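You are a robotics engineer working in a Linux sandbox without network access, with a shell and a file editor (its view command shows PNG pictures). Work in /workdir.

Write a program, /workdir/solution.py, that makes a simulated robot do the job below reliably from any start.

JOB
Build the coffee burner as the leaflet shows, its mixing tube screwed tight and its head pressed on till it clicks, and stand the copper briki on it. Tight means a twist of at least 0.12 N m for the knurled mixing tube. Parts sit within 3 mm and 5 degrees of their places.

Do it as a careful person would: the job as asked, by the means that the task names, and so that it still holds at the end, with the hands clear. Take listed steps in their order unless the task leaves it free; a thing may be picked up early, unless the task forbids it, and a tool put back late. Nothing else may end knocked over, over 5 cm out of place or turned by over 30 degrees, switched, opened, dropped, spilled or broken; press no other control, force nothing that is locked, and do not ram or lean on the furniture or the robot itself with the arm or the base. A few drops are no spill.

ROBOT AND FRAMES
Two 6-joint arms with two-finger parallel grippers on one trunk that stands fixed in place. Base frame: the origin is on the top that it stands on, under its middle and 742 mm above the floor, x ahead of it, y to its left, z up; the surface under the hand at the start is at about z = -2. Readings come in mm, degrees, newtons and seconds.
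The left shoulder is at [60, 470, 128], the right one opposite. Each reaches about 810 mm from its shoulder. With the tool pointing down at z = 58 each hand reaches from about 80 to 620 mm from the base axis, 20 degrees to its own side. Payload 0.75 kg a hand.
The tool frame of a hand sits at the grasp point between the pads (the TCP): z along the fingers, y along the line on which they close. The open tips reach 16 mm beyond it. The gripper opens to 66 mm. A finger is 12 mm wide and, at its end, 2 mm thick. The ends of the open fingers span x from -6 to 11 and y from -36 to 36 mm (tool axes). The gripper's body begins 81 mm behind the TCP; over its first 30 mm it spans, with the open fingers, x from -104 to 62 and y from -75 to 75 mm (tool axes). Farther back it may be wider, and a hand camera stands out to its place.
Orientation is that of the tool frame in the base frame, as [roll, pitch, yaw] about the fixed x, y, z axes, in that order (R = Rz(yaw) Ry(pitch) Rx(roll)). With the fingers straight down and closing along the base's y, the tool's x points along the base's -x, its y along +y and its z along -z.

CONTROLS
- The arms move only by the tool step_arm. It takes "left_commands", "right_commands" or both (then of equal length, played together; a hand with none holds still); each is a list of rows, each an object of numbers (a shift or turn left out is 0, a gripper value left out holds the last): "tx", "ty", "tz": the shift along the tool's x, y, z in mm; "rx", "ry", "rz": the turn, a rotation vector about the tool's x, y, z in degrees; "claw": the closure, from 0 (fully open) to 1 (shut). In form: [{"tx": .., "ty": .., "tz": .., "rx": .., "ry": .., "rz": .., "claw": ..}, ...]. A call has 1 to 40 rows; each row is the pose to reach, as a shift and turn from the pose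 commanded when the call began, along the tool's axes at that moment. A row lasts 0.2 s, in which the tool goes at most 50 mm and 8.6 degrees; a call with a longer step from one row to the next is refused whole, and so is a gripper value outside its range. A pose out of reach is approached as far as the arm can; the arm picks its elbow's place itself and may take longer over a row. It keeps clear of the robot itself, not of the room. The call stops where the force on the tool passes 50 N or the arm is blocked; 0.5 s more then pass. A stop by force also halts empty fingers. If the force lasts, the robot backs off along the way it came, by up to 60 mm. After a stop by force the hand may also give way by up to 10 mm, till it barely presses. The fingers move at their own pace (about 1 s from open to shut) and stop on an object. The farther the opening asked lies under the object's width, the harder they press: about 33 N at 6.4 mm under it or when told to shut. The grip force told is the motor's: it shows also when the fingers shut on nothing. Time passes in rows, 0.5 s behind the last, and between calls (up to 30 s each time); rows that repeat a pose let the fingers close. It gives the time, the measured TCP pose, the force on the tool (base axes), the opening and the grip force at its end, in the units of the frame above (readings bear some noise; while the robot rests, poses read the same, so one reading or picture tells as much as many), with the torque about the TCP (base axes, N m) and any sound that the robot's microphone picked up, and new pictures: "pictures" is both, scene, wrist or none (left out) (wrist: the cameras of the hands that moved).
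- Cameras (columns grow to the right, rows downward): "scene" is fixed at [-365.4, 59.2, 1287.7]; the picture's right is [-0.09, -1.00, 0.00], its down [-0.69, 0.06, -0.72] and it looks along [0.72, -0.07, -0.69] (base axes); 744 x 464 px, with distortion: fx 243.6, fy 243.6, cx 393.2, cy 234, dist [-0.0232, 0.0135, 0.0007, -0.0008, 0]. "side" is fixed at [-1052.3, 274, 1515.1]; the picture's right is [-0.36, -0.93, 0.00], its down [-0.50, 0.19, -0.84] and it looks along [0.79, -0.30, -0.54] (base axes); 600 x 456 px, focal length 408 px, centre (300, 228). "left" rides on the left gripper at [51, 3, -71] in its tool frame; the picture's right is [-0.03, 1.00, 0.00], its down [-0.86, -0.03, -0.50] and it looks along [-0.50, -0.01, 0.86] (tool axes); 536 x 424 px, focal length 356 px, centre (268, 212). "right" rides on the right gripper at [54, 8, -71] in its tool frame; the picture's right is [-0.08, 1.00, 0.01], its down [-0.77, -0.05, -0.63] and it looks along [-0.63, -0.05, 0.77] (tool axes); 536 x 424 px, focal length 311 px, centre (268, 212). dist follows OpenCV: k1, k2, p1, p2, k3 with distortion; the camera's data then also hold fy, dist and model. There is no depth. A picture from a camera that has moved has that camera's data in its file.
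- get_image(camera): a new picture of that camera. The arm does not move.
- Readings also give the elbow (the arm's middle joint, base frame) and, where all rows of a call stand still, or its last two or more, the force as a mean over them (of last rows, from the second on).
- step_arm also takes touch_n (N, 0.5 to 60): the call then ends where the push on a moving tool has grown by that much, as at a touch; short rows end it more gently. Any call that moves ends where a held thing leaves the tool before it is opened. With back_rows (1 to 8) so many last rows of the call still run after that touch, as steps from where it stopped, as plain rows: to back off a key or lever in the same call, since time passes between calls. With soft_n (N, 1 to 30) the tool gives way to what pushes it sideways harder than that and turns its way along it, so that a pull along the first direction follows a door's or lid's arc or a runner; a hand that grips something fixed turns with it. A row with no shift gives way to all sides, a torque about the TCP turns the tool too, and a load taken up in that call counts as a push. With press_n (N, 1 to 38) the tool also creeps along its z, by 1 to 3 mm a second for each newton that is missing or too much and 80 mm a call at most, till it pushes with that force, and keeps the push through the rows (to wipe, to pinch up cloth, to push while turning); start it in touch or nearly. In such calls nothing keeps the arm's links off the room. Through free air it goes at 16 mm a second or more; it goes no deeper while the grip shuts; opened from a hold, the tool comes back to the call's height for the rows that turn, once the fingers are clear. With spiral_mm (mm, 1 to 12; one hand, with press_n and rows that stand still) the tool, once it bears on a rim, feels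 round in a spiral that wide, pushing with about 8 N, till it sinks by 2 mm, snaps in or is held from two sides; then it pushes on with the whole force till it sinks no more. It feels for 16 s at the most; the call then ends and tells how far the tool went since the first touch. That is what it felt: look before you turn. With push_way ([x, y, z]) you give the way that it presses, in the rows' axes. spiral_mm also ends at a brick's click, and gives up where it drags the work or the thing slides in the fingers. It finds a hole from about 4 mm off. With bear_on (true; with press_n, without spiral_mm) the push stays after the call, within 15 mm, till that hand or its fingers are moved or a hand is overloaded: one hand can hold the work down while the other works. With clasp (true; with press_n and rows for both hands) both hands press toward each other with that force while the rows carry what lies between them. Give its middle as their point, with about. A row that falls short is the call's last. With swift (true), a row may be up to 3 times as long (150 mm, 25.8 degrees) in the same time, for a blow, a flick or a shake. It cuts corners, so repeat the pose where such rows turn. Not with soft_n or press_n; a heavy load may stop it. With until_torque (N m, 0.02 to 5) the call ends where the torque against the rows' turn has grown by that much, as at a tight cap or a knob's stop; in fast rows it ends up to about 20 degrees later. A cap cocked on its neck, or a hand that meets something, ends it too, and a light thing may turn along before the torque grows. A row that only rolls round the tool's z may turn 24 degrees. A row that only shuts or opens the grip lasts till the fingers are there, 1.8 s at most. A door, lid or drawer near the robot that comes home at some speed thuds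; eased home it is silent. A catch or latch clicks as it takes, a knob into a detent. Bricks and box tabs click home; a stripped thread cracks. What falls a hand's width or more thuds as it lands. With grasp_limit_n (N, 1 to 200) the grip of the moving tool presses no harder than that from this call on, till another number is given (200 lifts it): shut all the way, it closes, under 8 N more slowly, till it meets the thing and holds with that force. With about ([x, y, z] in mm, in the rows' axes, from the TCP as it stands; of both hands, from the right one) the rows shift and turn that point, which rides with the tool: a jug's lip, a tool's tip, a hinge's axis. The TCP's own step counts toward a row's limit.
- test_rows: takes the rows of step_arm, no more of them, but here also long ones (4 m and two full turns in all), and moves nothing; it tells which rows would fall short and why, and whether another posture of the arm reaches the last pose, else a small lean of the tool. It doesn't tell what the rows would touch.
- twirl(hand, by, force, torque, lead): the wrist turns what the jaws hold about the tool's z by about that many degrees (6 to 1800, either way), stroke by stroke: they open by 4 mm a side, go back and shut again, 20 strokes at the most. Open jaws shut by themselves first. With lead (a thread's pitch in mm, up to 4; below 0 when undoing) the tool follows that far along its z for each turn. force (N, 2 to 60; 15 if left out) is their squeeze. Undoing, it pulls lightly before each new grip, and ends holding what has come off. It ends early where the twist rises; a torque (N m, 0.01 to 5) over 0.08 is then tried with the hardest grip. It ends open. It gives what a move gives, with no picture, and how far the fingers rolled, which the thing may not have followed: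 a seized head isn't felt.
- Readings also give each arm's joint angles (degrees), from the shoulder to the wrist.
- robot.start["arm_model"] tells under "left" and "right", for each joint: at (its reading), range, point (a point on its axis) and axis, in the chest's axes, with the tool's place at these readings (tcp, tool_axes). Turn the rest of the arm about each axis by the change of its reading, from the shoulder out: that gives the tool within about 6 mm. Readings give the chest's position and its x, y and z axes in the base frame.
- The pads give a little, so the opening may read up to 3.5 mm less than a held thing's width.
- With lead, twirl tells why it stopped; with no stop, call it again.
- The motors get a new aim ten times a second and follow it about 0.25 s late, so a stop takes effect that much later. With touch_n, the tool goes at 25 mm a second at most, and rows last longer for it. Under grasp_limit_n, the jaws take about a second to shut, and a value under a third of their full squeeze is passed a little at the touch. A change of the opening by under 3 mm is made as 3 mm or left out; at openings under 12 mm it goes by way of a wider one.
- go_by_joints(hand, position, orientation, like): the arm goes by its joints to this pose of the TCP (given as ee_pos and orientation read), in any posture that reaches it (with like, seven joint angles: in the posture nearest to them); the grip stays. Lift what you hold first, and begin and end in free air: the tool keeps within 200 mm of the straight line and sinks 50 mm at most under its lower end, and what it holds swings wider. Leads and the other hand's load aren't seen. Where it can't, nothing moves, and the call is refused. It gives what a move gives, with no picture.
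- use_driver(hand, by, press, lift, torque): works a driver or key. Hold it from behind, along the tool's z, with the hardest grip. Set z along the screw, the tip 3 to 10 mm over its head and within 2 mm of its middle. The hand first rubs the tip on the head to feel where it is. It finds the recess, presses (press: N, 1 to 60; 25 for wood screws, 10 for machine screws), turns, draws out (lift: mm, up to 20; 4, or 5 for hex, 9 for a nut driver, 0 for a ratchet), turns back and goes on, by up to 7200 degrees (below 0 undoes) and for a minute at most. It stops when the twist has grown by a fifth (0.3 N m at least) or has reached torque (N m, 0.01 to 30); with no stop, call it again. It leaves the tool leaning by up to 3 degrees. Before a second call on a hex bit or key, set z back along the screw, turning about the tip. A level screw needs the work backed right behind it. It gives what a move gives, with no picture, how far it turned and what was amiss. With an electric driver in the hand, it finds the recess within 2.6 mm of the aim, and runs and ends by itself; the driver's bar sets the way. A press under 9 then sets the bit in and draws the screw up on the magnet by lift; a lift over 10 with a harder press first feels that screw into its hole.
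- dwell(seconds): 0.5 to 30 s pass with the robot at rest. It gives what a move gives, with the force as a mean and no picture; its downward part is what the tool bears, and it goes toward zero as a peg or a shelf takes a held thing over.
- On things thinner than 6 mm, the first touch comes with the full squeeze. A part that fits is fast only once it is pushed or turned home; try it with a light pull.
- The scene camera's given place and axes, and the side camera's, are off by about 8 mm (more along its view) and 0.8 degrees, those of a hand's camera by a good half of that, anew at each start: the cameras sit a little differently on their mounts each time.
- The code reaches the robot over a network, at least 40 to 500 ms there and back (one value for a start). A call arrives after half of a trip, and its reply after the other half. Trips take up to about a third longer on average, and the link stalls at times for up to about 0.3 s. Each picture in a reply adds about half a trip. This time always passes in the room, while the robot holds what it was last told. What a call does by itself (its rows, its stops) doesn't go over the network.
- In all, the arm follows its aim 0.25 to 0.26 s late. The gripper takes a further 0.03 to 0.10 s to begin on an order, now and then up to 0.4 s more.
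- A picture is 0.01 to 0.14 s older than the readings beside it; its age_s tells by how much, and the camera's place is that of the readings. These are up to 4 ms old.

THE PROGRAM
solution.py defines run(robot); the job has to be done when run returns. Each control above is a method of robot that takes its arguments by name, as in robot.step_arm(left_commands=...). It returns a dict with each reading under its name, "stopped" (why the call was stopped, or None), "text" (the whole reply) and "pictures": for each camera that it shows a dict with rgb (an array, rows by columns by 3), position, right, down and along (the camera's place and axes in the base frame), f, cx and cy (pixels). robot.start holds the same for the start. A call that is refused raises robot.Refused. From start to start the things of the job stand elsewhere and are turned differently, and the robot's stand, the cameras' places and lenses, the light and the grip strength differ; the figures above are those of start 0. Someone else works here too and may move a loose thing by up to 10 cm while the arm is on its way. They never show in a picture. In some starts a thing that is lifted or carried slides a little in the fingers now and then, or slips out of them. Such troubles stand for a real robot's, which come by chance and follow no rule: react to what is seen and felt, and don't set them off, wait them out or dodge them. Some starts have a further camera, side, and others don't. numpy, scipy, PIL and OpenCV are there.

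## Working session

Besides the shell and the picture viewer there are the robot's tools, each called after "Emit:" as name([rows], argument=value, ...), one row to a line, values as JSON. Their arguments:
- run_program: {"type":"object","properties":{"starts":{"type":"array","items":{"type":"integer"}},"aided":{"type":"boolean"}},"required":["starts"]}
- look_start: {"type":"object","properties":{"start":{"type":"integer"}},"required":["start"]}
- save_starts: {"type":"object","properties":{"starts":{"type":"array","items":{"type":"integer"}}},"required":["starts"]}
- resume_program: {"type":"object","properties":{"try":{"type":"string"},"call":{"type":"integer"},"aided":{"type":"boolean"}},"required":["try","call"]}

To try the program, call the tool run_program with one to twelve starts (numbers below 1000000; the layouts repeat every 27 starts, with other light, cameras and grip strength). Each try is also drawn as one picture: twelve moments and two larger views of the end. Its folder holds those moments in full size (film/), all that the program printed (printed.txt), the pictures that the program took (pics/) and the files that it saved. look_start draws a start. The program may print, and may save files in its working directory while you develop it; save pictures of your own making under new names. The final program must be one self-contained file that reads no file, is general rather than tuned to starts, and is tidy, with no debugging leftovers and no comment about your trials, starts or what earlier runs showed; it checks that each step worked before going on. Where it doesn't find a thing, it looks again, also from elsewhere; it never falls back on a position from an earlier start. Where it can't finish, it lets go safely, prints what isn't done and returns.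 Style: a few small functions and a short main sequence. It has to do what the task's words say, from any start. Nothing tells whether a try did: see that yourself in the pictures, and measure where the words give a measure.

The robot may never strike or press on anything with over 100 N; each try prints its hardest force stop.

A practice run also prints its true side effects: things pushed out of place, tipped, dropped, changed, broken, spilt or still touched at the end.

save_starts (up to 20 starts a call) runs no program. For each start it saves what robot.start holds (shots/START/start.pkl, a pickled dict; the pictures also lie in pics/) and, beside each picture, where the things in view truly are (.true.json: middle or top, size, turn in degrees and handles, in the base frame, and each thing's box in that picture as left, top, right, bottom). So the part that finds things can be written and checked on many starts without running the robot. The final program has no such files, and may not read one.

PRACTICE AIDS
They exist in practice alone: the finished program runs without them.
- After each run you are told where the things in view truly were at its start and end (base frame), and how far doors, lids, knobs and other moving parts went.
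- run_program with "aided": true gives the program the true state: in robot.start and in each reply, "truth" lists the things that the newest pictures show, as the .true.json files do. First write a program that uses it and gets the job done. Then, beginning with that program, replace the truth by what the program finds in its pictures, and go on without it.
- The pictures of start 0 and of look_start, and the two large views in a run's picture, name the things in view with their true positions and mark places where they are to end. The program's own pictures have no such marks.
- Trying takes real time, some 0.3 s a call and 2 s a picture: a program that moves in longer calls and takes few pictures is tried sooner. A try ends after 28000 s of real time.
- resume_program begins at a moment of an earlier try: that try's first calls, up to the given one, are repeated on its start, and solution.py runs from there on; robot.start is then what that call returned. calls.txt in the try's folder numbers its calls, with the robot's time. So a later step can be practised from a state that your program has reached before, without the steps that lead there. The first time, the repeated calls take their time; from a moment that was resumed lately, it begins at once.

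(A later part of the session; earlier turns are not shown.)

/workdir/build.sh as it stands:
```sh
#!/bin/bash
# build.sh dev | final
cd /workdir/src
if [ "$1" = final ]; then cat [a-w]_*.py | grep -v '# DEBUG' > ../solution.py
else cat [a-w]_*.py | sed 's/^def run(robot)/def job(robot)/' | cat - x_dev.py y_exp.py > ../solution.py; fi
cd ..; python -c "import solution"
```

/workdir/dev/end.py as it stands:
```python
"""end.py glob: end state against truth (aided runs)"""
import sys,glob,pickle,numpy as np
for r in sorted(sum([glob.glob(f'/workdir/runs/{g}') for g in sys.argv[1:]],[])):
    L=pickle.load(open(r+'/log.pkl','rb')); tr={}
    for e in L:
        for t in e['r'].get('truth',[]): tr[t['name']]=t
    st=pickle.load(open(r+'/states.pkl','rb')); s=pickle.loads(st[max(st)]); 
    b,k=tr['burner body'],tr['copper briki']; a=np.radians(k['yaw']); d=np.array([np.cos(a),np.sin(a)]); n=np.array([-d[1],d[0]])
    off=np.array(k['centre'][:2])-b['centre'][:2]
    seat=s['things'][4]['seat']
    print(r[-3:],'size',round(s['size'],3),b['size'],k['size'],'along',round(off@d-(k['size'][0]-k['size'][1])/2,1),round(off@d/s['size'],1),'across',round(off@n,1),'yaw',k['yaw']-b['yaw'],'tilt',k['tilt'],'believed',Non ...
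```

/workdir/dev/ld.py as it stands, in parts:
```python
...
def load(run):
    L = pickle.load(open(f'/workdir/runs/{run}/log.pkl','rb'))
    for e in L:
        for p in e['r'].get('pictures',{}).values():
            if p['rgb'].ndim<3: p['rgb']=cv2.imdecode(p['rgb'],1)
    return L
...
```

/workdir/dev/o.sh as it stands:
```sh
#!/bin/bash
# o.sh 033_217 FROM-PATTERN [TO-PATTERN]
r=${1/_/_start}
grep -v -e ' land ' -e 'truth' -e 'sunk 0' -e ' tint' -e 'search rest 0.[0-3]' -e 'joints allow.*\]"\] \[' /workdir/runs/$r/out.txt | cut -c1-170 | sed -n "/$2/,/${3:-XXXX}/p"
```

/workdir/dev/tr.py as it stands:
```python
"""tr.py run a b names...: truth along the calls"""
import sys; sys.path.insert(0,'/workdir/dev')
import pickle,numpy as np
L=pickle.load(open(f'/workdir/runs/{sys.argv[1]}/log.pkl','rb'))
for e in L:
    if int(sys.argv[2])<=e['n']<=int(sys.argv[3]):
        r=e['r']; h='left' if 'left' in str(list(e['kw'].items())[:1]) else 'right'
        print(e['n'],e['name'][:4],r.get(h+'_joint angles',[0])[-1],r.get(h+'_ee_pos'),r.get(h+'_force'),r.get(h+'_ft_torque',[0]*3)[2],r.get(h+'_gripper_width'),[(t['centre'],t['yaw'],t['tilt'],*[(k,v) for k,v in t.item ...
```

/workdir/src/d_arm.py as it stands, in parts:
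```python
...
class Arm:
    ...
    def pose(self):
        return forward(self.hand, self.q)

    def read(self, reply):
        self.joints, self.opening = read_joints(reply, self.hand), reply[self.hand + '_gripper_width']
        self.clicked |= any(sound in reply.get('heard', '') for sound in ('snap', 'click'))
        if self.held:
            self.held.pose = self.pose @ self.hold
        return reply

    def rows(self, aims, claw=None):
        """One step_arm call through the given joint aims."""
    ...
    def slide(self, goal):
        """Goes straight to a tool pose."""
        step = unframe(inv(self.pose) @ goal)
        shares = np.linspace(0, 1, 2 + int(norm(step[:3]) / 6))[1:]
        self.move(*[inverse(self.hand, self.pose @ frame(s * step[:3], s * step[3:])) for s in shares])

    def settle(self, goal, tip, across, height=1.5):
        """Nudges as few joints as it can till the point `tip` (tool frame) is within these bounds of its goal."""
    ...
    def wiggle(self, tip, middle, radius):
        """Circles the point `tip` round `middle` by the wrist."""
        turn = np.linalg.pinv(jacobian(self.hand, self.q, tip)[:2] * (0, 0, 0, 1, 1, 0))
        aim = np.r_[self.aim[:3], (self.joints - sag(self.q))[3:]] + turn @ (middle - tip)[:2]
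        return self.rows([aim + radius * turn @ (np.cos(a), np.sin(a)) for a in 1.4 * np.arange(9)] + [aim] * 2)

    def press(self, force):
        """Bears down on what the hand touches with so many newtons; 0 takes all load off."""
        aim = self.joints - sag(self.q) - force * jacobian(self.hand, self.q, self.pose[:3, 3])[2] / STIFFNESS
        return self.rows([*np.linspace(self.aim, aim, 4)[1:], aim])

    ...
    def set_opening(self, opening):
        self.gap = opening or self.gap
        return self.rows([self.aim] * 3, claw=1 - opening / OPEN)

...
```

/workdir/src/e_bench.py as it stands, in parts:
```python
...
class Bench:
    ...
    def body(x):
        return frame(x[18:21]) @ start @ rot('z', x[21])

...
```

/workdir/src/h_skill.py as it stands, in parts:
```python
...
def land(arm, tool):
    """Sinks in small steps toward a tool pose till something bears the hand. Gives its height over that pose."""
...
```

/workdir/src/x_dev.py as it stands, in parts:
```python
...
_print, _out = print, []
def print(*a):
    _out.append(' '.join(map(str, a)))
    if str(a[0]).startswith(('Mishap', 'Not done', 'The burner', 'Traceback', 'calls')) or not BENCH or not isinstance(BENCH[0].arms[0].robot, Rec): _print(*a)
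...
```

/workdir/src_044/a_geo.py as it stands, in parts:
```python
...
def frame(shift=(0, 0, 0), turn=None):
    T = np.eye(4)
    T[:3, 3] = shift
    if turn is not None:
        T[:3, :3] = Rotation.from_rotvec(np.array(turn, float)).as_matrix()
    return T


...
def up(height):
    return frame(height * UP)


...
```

```bash
cd /workdir && dev/o.sh 045_279 'tight ' | cut -c1-130 | head -50; python dev/end.py '045*'
```

```text
      tight  0.068 0.1725
== #345 head cost 0.8 left lean 0 w 42.6 to [258.02  62.13 121.24]
   #348 look head 0.81 [ 0.39 -1.59 -0.41] [-0.08  0.06 -0.15] 1
   #354 down [-0.75 -0.8  -0.2  -0.23  0.37 -0.38]
   #355 grip 40.3 -2.3
   #358 in hand head 0.43 [ 0.53 -0.76  0.4 ] [-0.55 -0.38 -0.05]
   #358 look body 0.83 [-0.08 -0.2   0.04] [ 0.05 -0.03  0.01] 1
   #362 over [0.21 0.46 4.88] [ 0.2  -0.23 -0.06]
   #369 look body 0.84 [-0.37 -0.05  0.05] [ 0.01 -0.02  0.  ] 1
   #369 look head 0.13 [-1.11  2.27 -0.83] [-0.31 -0.18  0.  ] 1
   #371 look head 0.17 [-2.15  0.82 -1.38] [-0.05  0.   -0.  ] 1
   #373 look head 0.16 [ 1.5   4.14 -2.17] [-0.49  0.24  0.  ] 1
Mishap: the head is not seen where it should be
   !! #373 ['taken'] [66.1, 65.7]
   search head 0.23 [257.29  45.42 121.32] [-0.  0.  1.]
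   search head 0.01 [ -2.75 189.73  -8.95] [ 0. -0.  1.]
   search head 0.02 [180.73 171.43  -8.53] [0. 0. 1.]
   search head 0.05 [200.98 218.02  -8.53] [0. 0. 1.]
   search head 0.06 [128.55 153.2   -8.53] [0. 0. 1.]
   search head 0.17 [207.86 212.96  12.02] [-0.54 -0.47 -0.7 ]
   search head 0.22 [100.11 171.49  24.75] [ 0.5   0.65 -0.58]
   search head 0.14 [ 187.98 -114.52    7.93] [-0.38  0.33 -0.86]
   search head 0.3 [213.28  70.77  94.42] [-0.23 -0.04 -0.97]
   search head 0.24 [271.26 104.43  95.77] [-0.2   0.54 -0.82]
   search head 0.52 [250.95  28.5   96.15] [ 0.2   0.1  -0.97]
== #410 head cost inf left lean 0 w 42.6 to [257.47  61.74 121.32]
== #410 drag head right [ -3.27 -12.44  -2.53] [ 38.27 -92.39   0.  ]
   #413 look head 0.26 [ 1.68 -5.24  0.18] [-0.06 -0.06 -0.18] 0.83
   #415 look head 0.22 [  0.36 -15.38   0.33] [-0.09  0.04  0.08] 0.72
   #417 look head 0.23 [-0.2  -7.71 -0.63] [-0.08 -0.02 -0.06] 0.71
Mishap: the head is not seen where it should be
   !! #417 ['taken'] [66.1, 65.7]
   search head 0.41 [250.81  27.74  96.15] [ 0.2   0.1  -0.97]
   search head 0.01 [  0.04 189.14  -8.95] [ 0. -0.  1.]
   search head 0.16 [-113.44 -348.71   -8.53] [0. 0. 1.]
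   search head 0.06 [ 99.28 164.66  -8.53] [0. 0. 1.]
   search head 0.02 [182.35 169.7   -8.53] [0. 0. 1.]
   search head 0.16 [ 185.46 -112.61    4.47] [-0.09  0.27 -0.96]
   search head 0.15 [198.   211.69   4.18] [-0.06  0.2  -0.98]
   search head 0.26 [ 79.9  165.19  10.97] [ 0.58  0.81 -0.14]
   search head 0.25 [271.77 102.14  90.3 ] [ 0.07 -0.13 -0.99]
   search head 0.32 [215.08  76.09  94.88] [ 0.29  0.03 -0.96]
   search head 0.41 [248.36  30.47  98.29] [ 0.08  0.22 -0.97]
== #456 head cost inf left lean 0 w 42.6 to [257.47  61.74 121.32]
== #456 drag head left [ -3.74 -11.99  -2.52] [-38.27 -92.39   0.  ]
   #460 look head 0.26 [ 3.21 -5.75  0.23] [-0.09 -0.19 -0.55] 0.78
   #462 look head 0.22 [-7.03 -7.56 -0.07] [-0.1   0.06  0.  ] 0.96
   #464 look head 0.22 [-5.29 -2.57  0.76] [-0.24  0.11 -0.08] 0.79
Mishap: the head is not seen where it should be
   !! #464 ['taken'] [66.1, 65.7]
272 size 1.068 [132.0, 132.0, 119.0] [148.0, 62.0, 93.0] along 0.0 40.3 across 0.6 yaw -1.0 tilt 0 believed [  0.7   0.9 169.4] {'foot_top_z': [162.0, 256.0]}
273 size 1.035 [128.0, 128.0, 116.0] [143.0, 60.0, 90.0] along -0.4 39.7 across -0.9 yaw 0.0 tilt 0 believed [ -0.7  -0.9 164.1] {'foot_top_z': [156.0, 247.0]}
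274 size 1.033 [128.0, 128.0, 115.0] [143.0, 60.0, 90.0] along 0.1 40.3 across -0.6 yaw -1.0 tilt 1 believed [-1.000e-01 -1.400e+00  1.631e+02] {'foot_top_z': [158.0, 250.0]}
275 size 0.946 [117.0, 117.0, 105.0] [130.0, 55.0, 82.0] along 0.2 39.8 across -0.1 yaw 0.0 tilt 1 believed [ 7.000e-01 -1.000e-01  1.501e+02] {'foot_top_z': [142.0, 226.0]}
276 size 0.931 [115.0, 115.0, 104.0] [128.0, 54.0, 81.0] along 0.3 40.1 across 1.5 yaw -1.0 tilt 0 believed [  0.2   0.7 146.6] {'foot_top_z': [144.0, 225.0]}
277 size 0.969 [120.0, 120.0, 108.0] [134.0, 56.0, 84.0] along -0.9 39.3 across -0.2 yaw 0.0 tilt 0 believed [ -0.4   0.4 153.8] {'foot_top_z': [152.0, 237.0]}
278 size 1.035 [128.0, 128.0, 115.0] [143.0, 60.0, 90.0] along 0.9 41.0 across 0.8 yaw 0.0 tilt 0 believed [1.00e-01 1.00e-01 1.65e+02] {'foot_top_z': [155.0, 245.0]}
279 size 1.005 [124.0, 124.0, 112.0] [138.0, 58.0, 87.0] along -182.2 -141.5 across -224.8 yaw -17.0 tilt 0 believed None {'foot_top_z': [-7.0, 81.0]}
```

View /workdir/runs/045_start279/film.png

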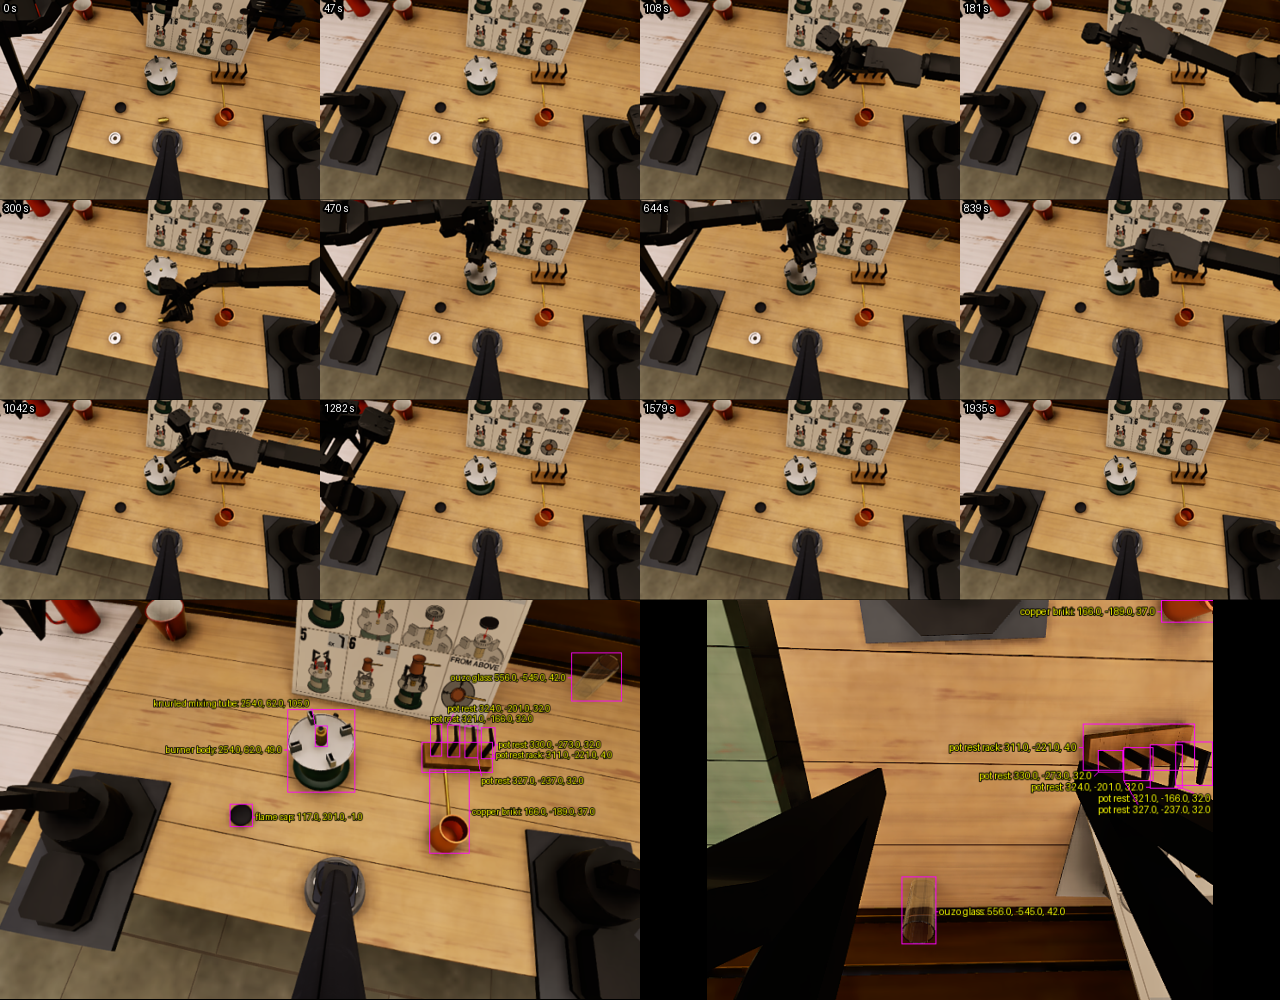

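```bash
cd /workdir && grep -A12 '#358 in hand' runs/045_start279/out.txt | cut -c1-150; python dev/tr.py 045_start279 354 374 "burner head" | cut -c1-170; python dev/ms.py 045_279:348,358,369
```

```text
   #358 in hand head 0.43 [ 0.53 -0.76  0.4 ] [-0.55 -0.38 -0.05]
   #358 look body 0.83 [-0.08 -0.2   0.04] [ 0.05 -0.03  0.01] 1
   #362 over [0.21 0.46 4.88] [ 0.2  -0.23 -0.06]
   sunk 0
      #363 land 1.9 [0.23 0.5 ]
      #364 land 1.8 [0.25 0.53]
   #369 look body 0.84 [-0.37 -0.05  0.05] [ 0.01 -0.02  0.  ] 1
   #369 look head 0.13 [-1.11  2.27 -0.83] [-0.31 -0.18  0.  ] 1
   #371 look head 0.17 [-2.15  0.82 -1.38] [-0.05  0.   -0.  ] 1
   #373 look head 0.16 [ 1.5   4.14 -2.17] [-0.49  0.24  0.  ] 1
Mishap: the head is not seen where it should be
   !! #373 ['taken'] [66.1, 65.7]
      tint 42.5
354 step -0.6 [-3.2, 185.5, 10.4] [-0.5, 1.2, 0.8] -0.05 57.0 [([-3.0, 192.0, 1.0], -151.0, 0)]
355 step -0.8 [-2.8, 186.2, 10.6] [0.8, 2.6, 3.4] 0.05 40.3 [([-4.0, 192.0, 1.0], -150.0, 0)]
356 step -0.6 [-1.9, 186.5, 56.2] [0.4, -0.3, -4.5] -0.03 40.3 [([-4.0, 192.0, 47.0], -150.0, 0)]
357 step 5.7 [258.0, 59.1, 164.9] [3.6, -8.0, 1.2] 0.08 40.3 [([254.0, 63.0, 156.0], -105.0, 0)]
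358 get_ 0 None None 0 None [([254.0, 63.0, 156.0], -105.0, 0)]
359 step 5.8 [256.2, 59.9, 164.9] [-3.2, 6.4, -2.1] -0.06 40.3 [([252.0, 64.0, 156.0], -105.0, 1)]
360 step 5.9 [256.6, 58.6, 145.2] [-0.4, -0.2, 1.3] 0.02 40.3 [([253.0, 63.0, 136.0], -105.0, 1)]
361 step 5.9 [257.5, 57.8, 145.2] [-0.7, -0.6, 1.6] 0.04 40.3 [([253.0, 62.0, 136.0], -105.0, 1)]
362 step 5.9 [257.8, 59.0, 145.1] [-1.5, 2.5, -0.5] -0.03 40.3 [([254.0, 63.0, 136.0], -105.0, 1)]
363 step 5.9 [257.9, 59.0, 142.3] [-1.0, 2.1, 1.0] 0.01 40.3 [([254.0, 63.0, 133.0], -105.0, 1)]
364 step 5.9 [257.9, 59.0, 142.1] [-1.2, 1.0, 1.6] 0.01 40.3 [([254.0, 63.0, 133.0], -105.0, 1)]
365 step 5.9 [257.7, 59.3, 142.0] [0.5, -1.3, -1.2] 0.03 40.3 [([254.0, 64.0, 133.0], -105.0, 1)]
366 step 5.9 [257.4, 59.9, 142.0] [-0.5, -0.3, -1.9] -0.04 57.0 [([504.0, 212.0, 14.0], 32.0, 56)]
367 step 5.9 [257.5, 59.7, 182.6] [0.2, 0.2, -2.7] 0.01 57.0 [([543.0, 100.0, 4.0], -74.0, 0)]
368 step 5.9 [257.1, 59.6, 182.6] [-0.3, -0.2, -2.6] 0.03 66.1 [([543.0, 100.0, 4.0], -74.0, 0)]
369 get_ 0 None None 0 None [([543.0, 100.0, 4.0], -74.0, 0)]
370 step 15.4 [183.4, 35.7, 264.7] [-2.5, 8.6, -4.5] -0.03 66.1 [([543.0, 100.0, 4.0], -74.0, 0)]
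371 get_ 0 None None 0 None [([543.0, 100.0, 4.0], -74.0, 0)]
372 step -4.9 [328.2, 107.7, 234.4] [4.1, -6.3, 1.2] 0.0 66.1 [([543.0, 100.0, 4.0], -74.0, 0)]
373 get_ 0 None None 0 None [([543.0, 100.0, 4.0], -74.0, 0)]
374 step -4.9 [328.3, 108.0, 234.4] [3.0, -4.2, 1.1] 0.01 66.1 [([543.0, 100.0, 4.0], -74.0, 0)]
```

View /workdir/tmp/a.png

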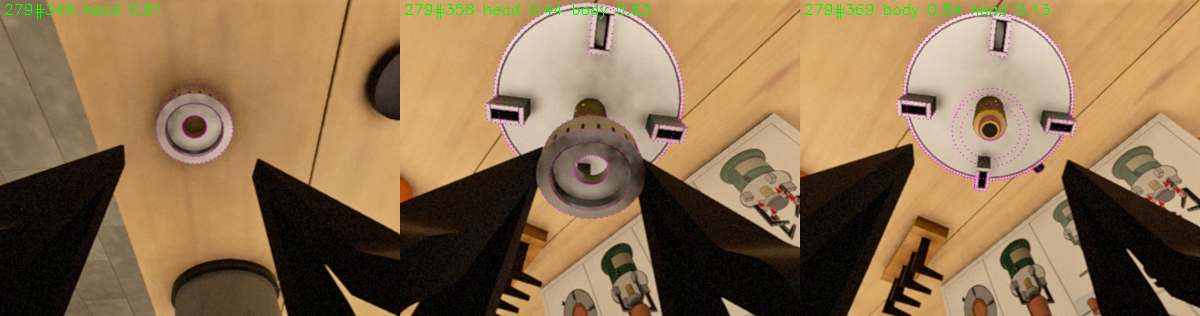

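```bash
cd /workdir && cat > dev/hd.py <<'E'
import sys,glob,pickle,re,numpy as np
for r in sorted(sum([glob.glob(f'/workdir/runs/{g}') for g in sys.argv[1:]],[])):
    try: t=open(r+'/out.txt').read()
    except: continue
    L=None
    for m in re.finditer(r'in hand head ([\d.]+) (\[.*?\]).*\n((?:.*\n){0,6}?)   #(\d+) over (\[.*?\]).*\n((?:   sunk.*\n|      #\d+ land.*\n|.*heard.*\n)+)(.*)',t):
        if 'look body' not in m[7]: continue
        L=L or {e['n']:e for e in pickle.load(open(r+'/log.pkl','rb'))}
        lands=re.findall(r'#(\d+) land (\S+)',m[6]); n=int(lands[-1][0])
        def tr(n):
            d={x['name']:x for x in L[n]['r'].get('truth',[])}
            if 'burner head' not in d or 'burner body' not in d: return None
            h,b=d['burner head'],d['burner body']; s=b['size'][0]/124
            return (np.array(h['centre'][:2])-b['centre'][:2]).tolist(), round(h['centre'][2]-b['foot_top_z'][0]-136.5*s,1), h['tilt']
        print(r[-12:-9],r[-3:],m[1],m[2],[l[1] for l in lands],tr(n),tr(n+1),tr(n+2))
E
python dev/hd.py '03[3-9]*' '04*'
```

```text
033 217 0.72 [ 0.18 -0.11  0.35] ['3.1', '3.1'] ([0.0, 0.0], 8.1, 1) ([0.0, 0.0], 8.1, 1) ([0.0, 0.0], 8.1, 1)
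033 218 0.81 [0.1  0.05 0.36] ['1.9', '1.9'] ([0.0, 0.0], 6.7, 1) ([0.0, 0.0], 6.7, 1) ([0.0, 0.0], 7.7, 1)
033 219 0.74 [ 0.67 -0.14 -0.35] ['1.2', '1.0'] ([0.0, 0.0], 6.1, 0) ([0.0, 0.0], 6.1, 0) ([0.0, 0.0], 6.1, 0)
034 220 0.82 [-0.42 -0.22 -0.17] ['1.7', '1.6'] ([0.0, 0.0], 2.1, 1) ([0.0, 0.0], 3.1, 1) ([0.0, 0.0], 3.1, 1)
034 221 0.67 [ 0.19 -0.16 -0.04] ['1.9', '1.7'] ([0.0, 0.0], 2.2, 0) ([-1.0, -1.0], 3.2, 0) ([-1.0, 0.0], 3.2, 4)
034 222 0.7 [ 0.03 -0.4   0.32] ['1.5', '1.5'] ([0.0, 0.0], 1.4, 1) ([0.0, 0.0], 1.4, 1) ([0.0, 0.0], 1.4, 1)
034 223 0.73 [ 0.09 -0.79 -0.15] ['1.2', '1.2'] ([0.0, 0.0], 1.9, 1) ([0.0, 0.0], 1.9, 1) ([0.0, 0.0], 1.9, 1)
035 224 0.46 [0.52 0.62 0.02] ['1.6', '1.0'] ([0.0, 0.0], 2.1, 1) ([0.0, 0.0], 2.1, 1) ([0.0, 0.0], 3.1, 1)
035 225 0.65 [-0.11  0.17 -0.16] ['1.2', '1.2'] ([0.0, 0.0], 2.5, 1) ([0.0, 0.0], 2.5, 1) ([0.0, 0.0], 3.5, 1)
035 226 0.39 [ 0.46 -0.88 -0.41] ['0.6', '0.6'] ([0.0, 0.0], 3.2, 3) ([0.0, 0.0], 3.2, 3) ([-1.0, 0.0], 4.2, 3)
035 227 0.5 [ 0.27 -0.63 -3.01] ['2.1', '1.3', '1.2'] ([0.0, 0.0], 2.3, 2) ([0.0, 0.0], 2.3, 2) ([0.0, 0.0], 2.3, 2)
036 231 0.7 [ 0.23 -0.23  0.43] ['1.8', '1.2'] ([0.0, -1.0], 0.8, 1) ([0.0, 0.0], 1.8, 1) ([0.0, 0.0], 1.8, 1)
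036 232 0.59 [-0.07 -0.27 -0.17] ['0.5', '0.5'] ([0.0, 0.0], 1.5, 2) ([0.0, 0.0], 1.5, 2) ([0.0, 0.0], 1.5, 2)
036 233 0.8 [-0.12 -0.19  0.08] ['1.3', '1.4'] ([0.0, -1.0], 1.3, 1) ([0.0, -1.0], 1.3, 1) ([0.0, -1.0], 1.3, 1)
036 235 0.6 [-0.14 -0.07  0.33] ['1.5', '1.5'] ([0.0, 0.0], 2.5, 1) ([0.0, 0.0], 2.5, 1) ([0.0, 0.0], 2.5, 1)
036 236 0.74 [-0.1  -0.12 -0.52] ['1.3', '0.6', '0.6'] ([0.0, 0.0], 0.4, 1) ([0.0, 0.0], 1.4, 1) ([0.0, 0.0], 1.4, 1)
036 237 0.74 [-0.03 -0.06  0.27] ['1.9', '1.6'] ([0.0, 0.0], 1.8, 1) ([0.0, 0.0], 2.8, 1) ([0.0, 0.0], 3.8, 2)
036 238 0.55 [-0.14  0.16  0.3 ] ['1.8', '1.8'] ([0.0, 0.0], 1.7, 1) ([0.0, 0.0], 1.7, 1) ([0.0, 0.0], 1.7, 1)
036 239 0.71 [ 0.04 -0.09  0.02] ['-0.3', '-0.3'] ([0.0, 0.0], 1.2, 1) ([0.0, 0.0], 1.2, 1) ([0.0, 0.0], 1.2, 1)
037 240 0.76 [-0.05  0.33  0.35] ['2.3', '2.2'] ([1.0, 0.0], 1.7, 1) ([1.0, 0.0], 1.7, 1) ([0.0, 0.0], 2.7, 0)
037 241 0.67 [ 0.28 -0.96  0.47] ['0.1', '0.0'] ([0.0, -1.0], 1.2, 1) ([1.0, -1.0], 1.2, 1) ([0.0, -1.0], 1.2, 1)
038 243 0.67 [-0.01  0.21  0.34] ['0.6', '-0.5', '-0.6'] ([0.0, 0.0], -1.6, 1) ([0.0, 0.0], -1.6, 1) ([0.0, 0.0], -1.6, 1)
038 244 0.48 [ 0.08 -0.4   0.07] ['1.8', '1.8'] ([0.0, 0.0], 3.1, 1) ([0.0, 0.0], 4.1, 1) ([0.0, 0.0], 4.1, 1)
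038 245 0.77 [0.45 0.11 0.8 ] ['1.4', '1.3'] ([0.0, 0.0], 2.7, 4) ([0.0, 0.0], 2.7, 4) ([0.0, 0.0], 3.7, 5)
038 246 0.68 [-0.06 -0.37  0.28] ['1.4', '1.4'] ([0.0, 0.0], 2.1, 1) ([0.0, 0.0], 3.1, 1) ([0.0, 0.0], 3.1, 2)
038 247 0.72 [0.01 0.28 0.29] ['0.3', '0.3'] ([0.0, 0.0], 1.1, 1) ([0.0, 0.0], 1.1, 1) ([0.0, 0.0], 1.1, 1)
038 248 0.66 [ 0.04 -0.1   0.08] ['1.7', '1.7'] ([0.0, 0.0], 2.2, 2) ([0.0, 0.0], 2.2, 2) ([0.0, 0.0], 3.2, 4)
038 249 0.62 [ 0.24 -0.13  0.56] ['1.0', '-0.4', '-1.4', '-1.8'] ([0.0, 0.0], -1.6, 2) ([0.0, 0.0], -1.6, 2) ([0.0, 0.0], -1.6, 2)
041 250 0.71 [ 0.43 -0.7  -0.13] ['1.4', '1.2'] ([0.0, 0.0], 1.9, 1) ([0.0, 0.0], 1.9, 1) ([0.0, 0.0], 3.9, 1)
041 251 0.52 [0.35 0.42 0.44] ['2.0', '1.7'] ([0.0, 0.0], 2.1, 1) ([0.0, 0.0], 2.1, 1) ([0.0, 0.0], 3.1, 1)
041 252 0.78 [-0.16  0.15 -4.28] ['2.1', '1.8'] ([0.0, 0.0], 2.5, 0) ([0.0, 0.0], 2.5, 0) ([0.0, 1.0], 3.5, 2)
041 253 0.58 [ 0.03 -0.61  0.66] ['1.3', '1.2'] ([0.0, 0.0], 2.2, 1) ([0.0, 0.0], 2.2, 2) ([0.0, 0.0], 4.2, 2)
041 254 0.42 [ 0.21 -0.6  -0.11] ['-0.3', '-1.7', '-1.8'] ([0.0, 0.0], -0.7, 1) ([0.0, 0.0], 1.3, 1) ([0.0, 0.0], 1.3, 1)
041 255 0.67 [-0.12  0.05  0.5 ] ['2.3'] ([0.0, 0.0], 3.3, 1) ([0.0, 0.0], 2.3, 1) ([0.0, 0.0], 2.3, 1)
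041 256 0.72 [ 0.18 -0.51  0.25] ['0.2', '-0.5', '-0.6'] ([0.0, 0.0], 0.4, 1) ([0.0, 0.0], 0.4, 1) ([0.0, 0.0], 0.4, 1)
041 257 0.31 [ 0.32  0.39 -3.12] ['3.2'] ([0.0, 0.0], 2.2, 0) ([0.0, 0.0], 2.2, 0) ([0.0, 0.0], 2.2, 1)
042 258 0.72 [0.13 0.29 0.28] ['2.0', '2.0'] ([0.0, 1.0], 1.8, 1) ([0.0, 1.0], 2.8, 1) ([0.0, 1.0], 2.8, 1)
042 259 0.36 [ 0.58  1.98 -1.4 ] ['-1.1', '-1.7', '-1.7'] ([-1.0, -1.0], 1.5, 7) ([-1.0, -1.0], 1.5, 7) ([-1.0, -1.0], 2.5, 7)
042 259 0.33 [ 0.6  -1.91 -2.56] ['-1.0', '-1.1'] ([0.0, 0.0], 1.5, 7) ([0.0, 0.0], 1.5, 7) ([0.0, 1.0], 2.5, 7)
042 259 0.71 [ 0.   -0.01  1.03] ['1.8', '1.2'] ([0.0, 0.0], 1.5, 1) ([0.0, 0.0], 1.5, 1) ([0.0, 0.0], 2.5, 0)
042 260 0.72 [-0.12  0.11 -0.08] ['1.6', '1.6'] ([0.0, -1.0], 3.3, 0) ([0.0, 0.0], 2.3, 0) ([0.0, 0.0], 3.3, 1)
042 261 0.31 [ 0.2  -0.17  0.22] ['1.1', '1.1'] ([-1.0, 0.0], 2.4, 5) ([-1.0, 0.0], 2.4, 5) ([-1.0, 0.0], 3.4, 6)
042 262 0.75 [ 0.49 -0.1   0.84] ['1.7', '1.7'] ([0.0, 0.0], 2.5, 1) ([0.0, 0.0], 2.5, 1) ([0.0, 0.0], 2.5, 1)
042 263 0.84 [-4.32 -2.87  1.08] ['0.9', '0.9'] ([0.0, 0.0], 0.4, 1) ([0.0, 0.0], 0.4, 1) ([0.0, 1.0], 2.4, 3)
042 264 0.77 [-0.18 -0.02  0.73] ['1.5', '1.5'] ([0.0, -1.0], 1.8, 1) ([0.0, 0.0], 1.8, 1) ([0.0, 0.0], 1.8, 1)
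042 265 0.78 [-0.6   0.23  0.62] ['1.6', '1.6'] ([1.0, 0.0], 2.7, 5) ([1.0, 0.0], 2.7, 5) ([1.0, 0.0], 2.7, 5)
043 266 0.73 [-0.06 -0.19  0.6 ] ['2.4', '1.7', '1.6'] ([0.0, 0.0], 3.2, 1) ([0.0, 0.0], 3.2, 1) ([0.0, -1.0], 4.2, 1)
043 267 0.79 [0.13 0.37 0.04] ['1.7', '1.6'] ([0.0, 0.0], 1.7, 1) ([0.0, 0.0], 1.7, 1) ([0.0, 0.0], 2.7, 1)
043 268 0.63 [ 0.01 -0.38  0.09] ['0.8', '0.8'] ([0.0, 1.0], 2.2, 1) ([0.0, 1.0], 2.2, 1) ([0.0, 1.0], 2.2, 1)
043 269 0.68 [-0.31 -0.03  0.22] ['1.7', '1.6'] ([0.0, 0.0], 1.6, 0) ([0.0, 0.0], 1.6, 0) ([0.0, 0.0], 2.6, 0)
043 270 0.28 [0.12 0.28 0.77] ['-0.2', '-0.3'] ([0.0, 0.0], 1.4, 2) ([0.0, 0.0], 1.4, 2) ([0.0, 0.0], 1.4, 2)
043 271 0.68 [ 0.19 -0.25  0.21] ['2.0', '2.0'] ([0.0, 0.0], 3.1, 1) ([0.0, 0.0], 3.1, 1) ([0.0, 0.0], 4.1, 1)
045 272 0.5 [0.15 0.23 0.41] ['2.1', '2.1'] ([-1.0, 0.0], 3.7, 5) ([-1.0, 0.0], 3.7, 5) ([-1.0, 0.0], 3.7, 5)
045 273 0.7 [-0.3  -0.24 -0.27] ['0.9', '0.9'] ([0.0, 0.0], 1.1, 0) ([0.0, 0.0], 1.1, 0) ([0.0, 0.0], 1.1, 0)
045 274 0.81 [-0.03  0.14  0.51] ['0.7', '0.4'] ([0.0, 0.0], 2.1, 1) ([0.0, 0.0], 2.1, 1) ([0.0, 0.0], 3.1, 1)
045 275 0.52 [ 0.17 -1.28  0.05] ['2.7', '1.7', '1.7'] ([0.0, 0.0], 2.2, 1) ([0.0, 0.0], 2.2, 1) ([0.0, 0.0], 3.2, 2)
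045 276 0.62 [ 0.16 -0.31  0.05] ['1.1', '1.1'] ([0.0, 0.0], 2.4, 1) ([0.0, 0.0], 2.4, 2) ([0.0, 0.0], 2.4, 2)
045 277 0.69 [ 0.31 -0.69 -0.14] ['0.4', '-0.1'] ([0.0, -1.0], 0.9, 2) ([0.0, -1.0], 0.9, 2) ([0.0, -1.0], 0.9, 2)
045 278 0.58 [0.1  0.07 0.14] ['1.3', '1.1'] ([0.0, 0.0], 2.1, 1) ([0.0, 0.0], 2.1, 1) ([0.0, 0.0], 3.1, 1)
045 279 0.43 [ 0.53 -0.76  0.4 ] ['1.9', '1.8'] ([0.0, 1.0], 3.5, 1) ([0.0, 2.0], 3.5, 1) ([250.0, 150.0], -115.5, 56)
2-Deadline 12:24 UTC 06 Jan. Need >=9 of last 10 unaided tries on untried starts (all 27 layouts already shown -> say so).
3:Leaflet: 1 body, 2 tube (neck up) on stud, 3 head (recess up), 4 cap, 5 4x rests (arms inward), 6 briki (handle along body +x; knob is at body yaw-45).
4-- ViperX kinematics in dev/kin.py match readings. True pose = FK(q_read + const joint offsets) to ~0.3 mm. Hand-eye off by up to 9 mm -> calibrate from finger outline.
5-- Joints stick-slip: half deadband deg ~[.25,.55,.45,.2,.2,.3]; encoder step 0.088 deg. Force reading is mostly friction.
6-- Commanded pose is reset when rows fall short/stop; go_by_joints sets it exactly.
--
```

```bash
cd /workdir && for r in runs/04[1235]_*; do echo -n "${r: -3}: "; grep -e '      press' -e 'heard: snap' -e 'heard: click' $r/out.txt | head -9 | awk '{ if ($1=="press") printf "%s(%s) ", $2, $NF; else printf "SNAP " }' | tr -d ']'; echo; done
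```

```text
250: 12() 20(137.85) 27(137.17) SNAP 33(133.43) 38(133.44) 
251: 12() 20(137.79) 27(136.77) SNAP 33(133.55) 38(133.58) 
252: 12(139.59) 20(137.48) SNAP 27() 33() 
253: 12() 20(138.33) SNAP 27(133.99) 33(134.09) 
254: SNAP 12(133.75) 20() 
255: 12(137.46) SNAP 20(133.73) 27(133.47) 
256: SNAP 12(133.52) 20(133.07) 
257: 12(139.93) 20(138.04) SNAP 27(133.86) 33(133.79) 
258: 12(140.22) 20(138.69) 27(137.75) SNAP 33(134.14) 38() 
259: 12(139.33) 20() 27(137.09) SNAP 33(133.59) 38(133.65) 
260: 12(139.69) 20(137.91) 27(137.57) SNAP 33(133.69) 38() 
261: 12(139.57) 20(138.93) 27(136.96) SNAP 33(133.42) 38(133.48) 
262: 12(139.39) 20(137.36) SNAP 27(133.59) 33(133.68) 
263: 12(139.23) 20(137.34) SNAP 27(133.55) 33() 
264: 12(139.51) 20(137.79) SNAP 27(133.31) 33(133.41) 
265: 12() 20(137.56) 27(136.68) SNAP 33(133.38) 38(133.26) 
266: 12(138.78) 20(137.19) 27(136.35) SNAP 33(132.86) 38(132.81) 
267: 12(138.89) 20(137.33) 27(136.39) SNAP SNAP 12(132.99) 
268: 12(139.51) 20(138.03) SNAP 27(133.84) 33(133.79) 
269: 12() 20(136.39) SNAP 27(133.11) 33(132.96) 
270: 12() SNAP 20(133.43) 27(133.52) 
271: 12(140.17) 20(138.21) 27(137.31) SNAP 33(133.68) 38(133.88) 
272: 12(139.21) 20(137.58) 27(136.79) SNAP 33(133.43) 38(133.18) 
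273: 12(137.53) SNAP 20(133.47) 27(133.47) 
274: 12(139.55) 20(138.28) SNAP 27(133.86) 33(133.86) 
275: 12(140.25) 20(138.53) 27(137.27) SNAP 33(133.79) 38(133.63) 
276: 12(139.86) 20(138.13) SNAP 27(133.87) 33(133.87) 
277: SNAP 12(133.49) 20(133.54) 
278: 12() 20(139.25) 27(137.84) SNAP 33(133.75) 38(133.75) 
279: 
```

```bash
cd /workdir && cat > src/y_exp.py <<'E'
RESUME = ('045_start279', 364)
MAX_MISHAPS = 6
INJECT = {}
def experiment(bench):
    arm = bench.arms[0]; R = arm.robot
    goal = bench.body.pose @ up(129 * bench.size); tool = frame(goal[:3, 3] - arm.held.pose[:3, 3]) @ arm.pose
    def show(tag):
        d = {x['name']: x for x in R.last['truth']}; h, b = d['burner head'], d['burner body']
        _print(tag, (np.array(h['centre'][:2]) - b['centre'][:2]), round(h['centre'][2] - b['foot_top_z'][0] - 136.5 * bench.size, 1), h['tilt'], (arm.pose - tool)[:3, 3].round(1), R.last.get('heard', ''))
    for dx, dy, wig in ((0, 0, 0), (0, 1, 0), (0, 1, 1), (2, -1, 1), (0, -1, 1), (-2, -1.5, 0), (0, -3.5, 1)):
        t = frame((dx, dy, 0)) @ tool
        if dx or dy:
            arm.slide(up(5) @ t); arm.settle(up(4) @ t, arm.hold[:3, 3], 0.5, 2.2); land(arm, t)
        else: arm.rows([arm.aim])
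        show(f'--- {dx} {dy} land')
        if wig:
            for radius in (1.5, 2.5):
                arm.wiggle(arm.held.pose[:3, 3], goal[:3, 3] + (dx, dy, 0), radius); land(arm, t); show(f'wig {radius}')
        for f in (12, 20, 0):
            arm.press(f); show(f)
E
./build.sh
```

```text
(no output)
```

Emit:
resume_program(try="045_start279", call=364, aided=true)

```text
start 279: the program ran to its end; ended at 875 s after 79 calls; force stops 0; side effects: gazaki head is still touched; picture: runs/046_start279/film.png
truly, at the start (base frame, mm): burner body middle [254.0, 60.0, 49.0], turned 29.0 degrees; flame cap middle [117.0, 201.0, -1.0], turned 123.0 degrees; pot rest middle [321.0, -166.0, 32.0], turned -175.0 degrees; pot rest middle [324.0, -201.0, 32.0], turned -175.0 degrees; pot rest middle [327.0, -237.0, 32.0], turned -175.0 degrees; pot rest middle [330.0, -273.0, 32.0], turned -175.0 degrees; copper briki middle [166.0, -189.0, 37.0], turned 13.0 degrees; knurled mixing tube middle [88.0, 26.0, 4.0], turned -73.0 degrees; burner head middle [-3.0, 192.0, 1.0], turned -151.0 degrees; pot rest rack middle [311.0, -221.0, 4.0], turned -175.0 degrees; leaflet middle [513.0, -70.0, 132.0], turned -95.0 degrees; ouzo glass middle [556.0, -545.0, 42.0], turned -125.0 degrees
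truly, at the end (base frame, mm): burner body middle [254.0, 62.0, 49.0], turned 30.0 degrees; flame cap middle [117.0, 201.0, -1.0], turned 123.0 degrees; pot rest middle [321.0, -166.0, 32.0], turned -175.0 degrees; pot rest middle [324.0, -201.0, 32.0], turned -175.0 degrees; pot rest middle [327.0, -237.0, 32.0], turned -175.0 degrees; pot rest middle [330.0, -273.0, 32.0], turned -175.0 degrees; copper briki middle [166.0, -189.0, 37.0], turned 13.0 degrees; knurled mixing tube middle [254.0, 62.0, 105.0], turned 131.0 degrees; burner head middle [254.0, 61.0, 129.0], turned -105.0 degrees; leaflet middle [513.0, -70.0, 132.0], turned -95.0 degrees; pot rest rack middle [311.0, -221.0, 4.0], turned -175.0 degrees; ouzo glass middle [556.0, -545.0, 42.0], turned -125.0 degrees
--- 0 0 land [0. 1.] 2.8 1 [0.2 0.5 1.8] 
12 [0. 0.] 1.8 1 [ 0.5 -0.8  0.9] 
20 [0. 0.] -1.2 1 [ 0.4 -1.  -1.6] 
0 [0. 0.] -1.2 1 [ 0.4 -0.9 -1.7] 
--- 0 1 land [-1.  2.] 2.8 2 [-0.   1.5  2.3] 
12 [0. 2.] 2.8 2 [-0.1  1.5  2.3] 
20 [-1.  2.] 2.8 2 [-0.   1.4  2. ] 
0 [0. 2.] 2.8 2 [-0.   1.3  2.2] 
--- 0 1 land [-1.  2.] 2.8 2 [-0.5  1.7  2. ] 
wig 1.5 [-1.  2.] 2.8 2 [-0.4  1.7  2.2] 
wig 2.5 [0. 0.] 1.8 1 [ 0.6 -1.   1. ] 
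12 [0. 0.] 0.8 1 [ 0.7 -1.   0.4] 
20 [0. 0.] -0.2 2 [ 0.6 -1.1 -1.5] 
0 [0. 0.] -0.2 2 [ 0.6 -1.1 -1.3] 
--- 2 -1 land [ 2. -1.] 1.8 2 [ 2.6 -1.8  0.7] 
wig 1.5 [ 0. -1.] 1.8 2 [ 0.8 -1.3  0.8] 
wig 2.5 [ 0. -1.] 1.8 2 [ 0.9 -1.4  0.8] 
12 [ 0. -1.] 0.8 2 [ 0.7 -1.4  0.1] 
20 [ 0. -1.] -1.2 3 [ 0.9 -1.3 -2. ] 
0 [ 0. -1.] -1.2 3 [ 0.9 -1.4 -2. ] 
--- 0 -1 land [0. 0.] 1.8 2 [ 0.6 -1.2  1.4] 
wig 1.5 [ 0. -1.] 1.8 2 [ 0.6 -1.4  1.3] 
wig 2.5 [0. 0.] 1.8 2 [ 0.8 -1.4  1.3] 
12 [0. 0.] 0.8 2 [ 0.8 -1.2  0.4] 
20 [0. 0.] -1.2 2 [ 0.8 -1.2 -1.8] 
0 [0. 0.] -1.2 2 [ 0.8 -1.3 -1.9] 
--- -2 -1.5 land [-2. -1.] 1.8 2 [-1.5 -1.9  1. ] 
12 [0. 0.] 0.8 2 [ 0.4 -1.3  0.3] 
20 [0. 0.] -1.2 2 [ 0.5 -1.3 -2. ] 
0 [0. 0.] -1.2 2 [ 0.4 -1.2 -2.1] 
--- 0 -3.5 land [ 0. -2.] 1.8 2 [ 0.4 -3.   0.4] 
wig 1.5 [ 0. -1.] 1.8 4 [ 0.8 -1.7  0.4] 
wig 2.5 [ 0. -1.] 1.8 4 [ 1.1 -1.9  0.4] 
12 [ 0. -1.] 0.8 4 [ 1.1 -1.8 -0.7] 
20 [ 0. -1.] -1.2 4 [ 0.9 -1.7 -2. ] 
0 [ 0. -1.] -1.2 4 [ 1.1 -1.8 -2.1] 
calls 443 cpu 1
```

```bash
cd /workdir && cat runs/04[1235]_*/out.txt | grep -o 'heard: .*' | cut -c1-40 | sort | uniq -c; cat > src/y_exp.py <<'E'
RESUME = ('045_start279', 364)
MAX_MISHAPS = 6
INJECT = {}
def experiment(bench):
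    arm = bench.arms[0]; R = arm.robot
    goal = bench.body.pose @ up(129 * bench.size); tool = frame(goal[:3, 3] - arm.held.pose[:3, 3]) @ arm.pose
    def show(tag):
        d = {x['name']: x for x in R.last['truth']}; h, b = d['burner head'], d['burner body']
        _print(tag, (np.array(h['centre'][:2]) - b['centre'][:2]), round(h['centre'][2] - b['foot_top_z'][0] - 136.5 * bench.size, 1), h['tilt'], (arm.pose - tool)[:3, 3].round(1), R.last['left_force'], R.last.get('heard', ''))
    arm.held = None
    for f in (14, 20, 24, 28, 32):
        arm.press(f); show(f)
        arm.press(0); show(0)
        arm.set_opening(57); show('open')
        arm.set_opening(0); show('shut')
E
./build.sh
```

```text
     29 heard: snap
      1 heard: snap', 'stops so far: 1, the hard
     10 heard: thud
      1 heard: thud', 'stopped in row 11 (right 
      1 heard: thud', 'stopped in row 13 (right 
      1 heard: thud', 'stopped in row 8 (left ha
      2 heard: thud, thud
```

Emit:
resume_program(try="045_start279", call=364, aided=true)

```text
start 279: the program ran to its end; ended at 771 s after 20 calls; force stops 0; side effects: gazaki head is still touched; picture: runs/047_start279/film.png
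truly, at the start (base frame, mm): burner body middle [254.0, 60.0, 49.0], turned 29.0 degrees; flame cap middle [117.0, 201.0, -1.0], turned 123.0 degrees; pot rest middle [321.0, -166.0, 32.0], turned -175.0 degrees; pot rest middle [324.0, -201.0, 32.0], turned -175.0 degrees; pot rest middle [327.0, -237.0, 32.0], turned -175.0 degrees; pot rest middle [330.0, -273.0, 32.0], turned -175.0 degrees; copper briki middle [166.0, -189.0, 37.0], turned 13.0 degrees; knurled mixing tube middle [88.0, 26.0, 4.0], turned -73.0 degrees; burner head middle [-3.0, 192.0, 1.0], turned -151.0 degrees; pot rest rack middle [311.0, -221.0, 4.0], turned -175.0 degrees; leaflet middle [513.0, -70.0, 132.0], turned -95.0 degrees; ouzo glass middle [556.0, -545.0, 42.0], turned -125.0 degrees
truly, at the end (base frame, mm): burner body middle [254.0, 62.0, 49.0], turned 30.0 degrees; flame cap middle [117.0, 201.0, -1.0], turned 123.0 degrees; pot rest middle [321.0, -166.0, 32.0], turned -175.0 degrees; pot rest middle [324.0, -201.0, 32.0], turned -175.0 degrees; pot rest middle [327.0, -237.0, 32.0], turned -175.0 degrees; pot rest middle [330.0, -273.0, 32.0], turned -175.0 degrees; copper briki middle [166.0, -189.0, 37.0], turned 13.0 degrees; knurled mixing tube middle [254.0, 62.0, 105.0], turned 131.0 degrees; burner head middle [254.0, 62.0, 125.0], turned -105.0 degrees; leaflet middle [513.0, -70.0, 132.0], turned -95.0 degrees; pot rest rack middle [311.0, -221.0, 4.0], turned -175.0 degrees; ouzo glass middle [556.0, -545.0, 42.0], turned -125.0 degrees
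14 [0. 0.] 0.8 1 [ 0.5 -0.9 -0.2] [1.8, -6.4, 12.1] 
0 [0. 0.] 0.8 1 [ 0.5 -0.9 -0.2] [0.1, -1.6, 2.7] 
open [0. 0.] 2.8 2 [ 0.5 -0.9 -0.2] [0.6, -1.1, -0.7] 
shut [0. 0.] 2.8 2 [ 0.4 -1.  -0.2] [0.7, -1.2, -0.3] 
20 [0. 0.] -0.2 2 [ 0.3 -0.7 -3.7] [1.8, -3.5, 14.1] 
0 [0. 0.] -0.2 2 [ 0.3 -0.7 -3.7] [-0.3, -0.7, 0.0] 
open [0. 0.] -0.2 2 [ 0.1 -0.1 -3.7] [-0.1, -0.3, -0.9] 
shut [0. 0.] -0.2 2 [ 0.3 -0.6 -3.8] [-0.2, -1.0, -0.2] 
24 [0. 0.] -1.2 2 [ 0.3 -0.7 -4.6] [1.1, -2.4, 19.8] 
0 [0. 0.] -1.2 2 [ 0.4 -0.9 -4.4] [0.3, 0.7, 0.6] 
open [0. 0.] -0.2 1 [-0.2  0.4 -4.3] [-0.7, 0.8, -1.9] 
shut [0. 0.] -0.2 1 [-0.2  0.4 -4.3] [-1.6, 3.1, -0.1] 
28 [0. 0.] -5.2 0 [-0.3  0.6 -9.3] [1.0, 0.0, 19.3] snap
0 [0. 0.] -5.2 0 [-0.3  0.5 -9.4] [0.7, -0.2, 1.2] 
open [0. 0.] -5.2 0 [-0.6  1.1 -9.3] [-0.7, -0.6, -1.4] 
shut [0. 0.] -5.2 0 [-0.1  0.2 -9.4] [0.0, -1.2, 0.1] 
32 [0. 0.] -5.2 0 [ -0.3   0.7 -15.2] [1.1, -2.6, 24.3] 
0 [0. 0.] -5.2 0 [ -0.3   0.7 -15.4] [-2.0, 3.9, 0.6] 
open [0. 0.] -5.2 0 [ -0.1   0.4 -15.4] [1.9, -3.0, 1.1] 
shut [0. 0.] -5.2 0 [ -0.8   1.1 -15.2] [0.9, 1.1, -0.3] 
calls 384 cpu 0
```

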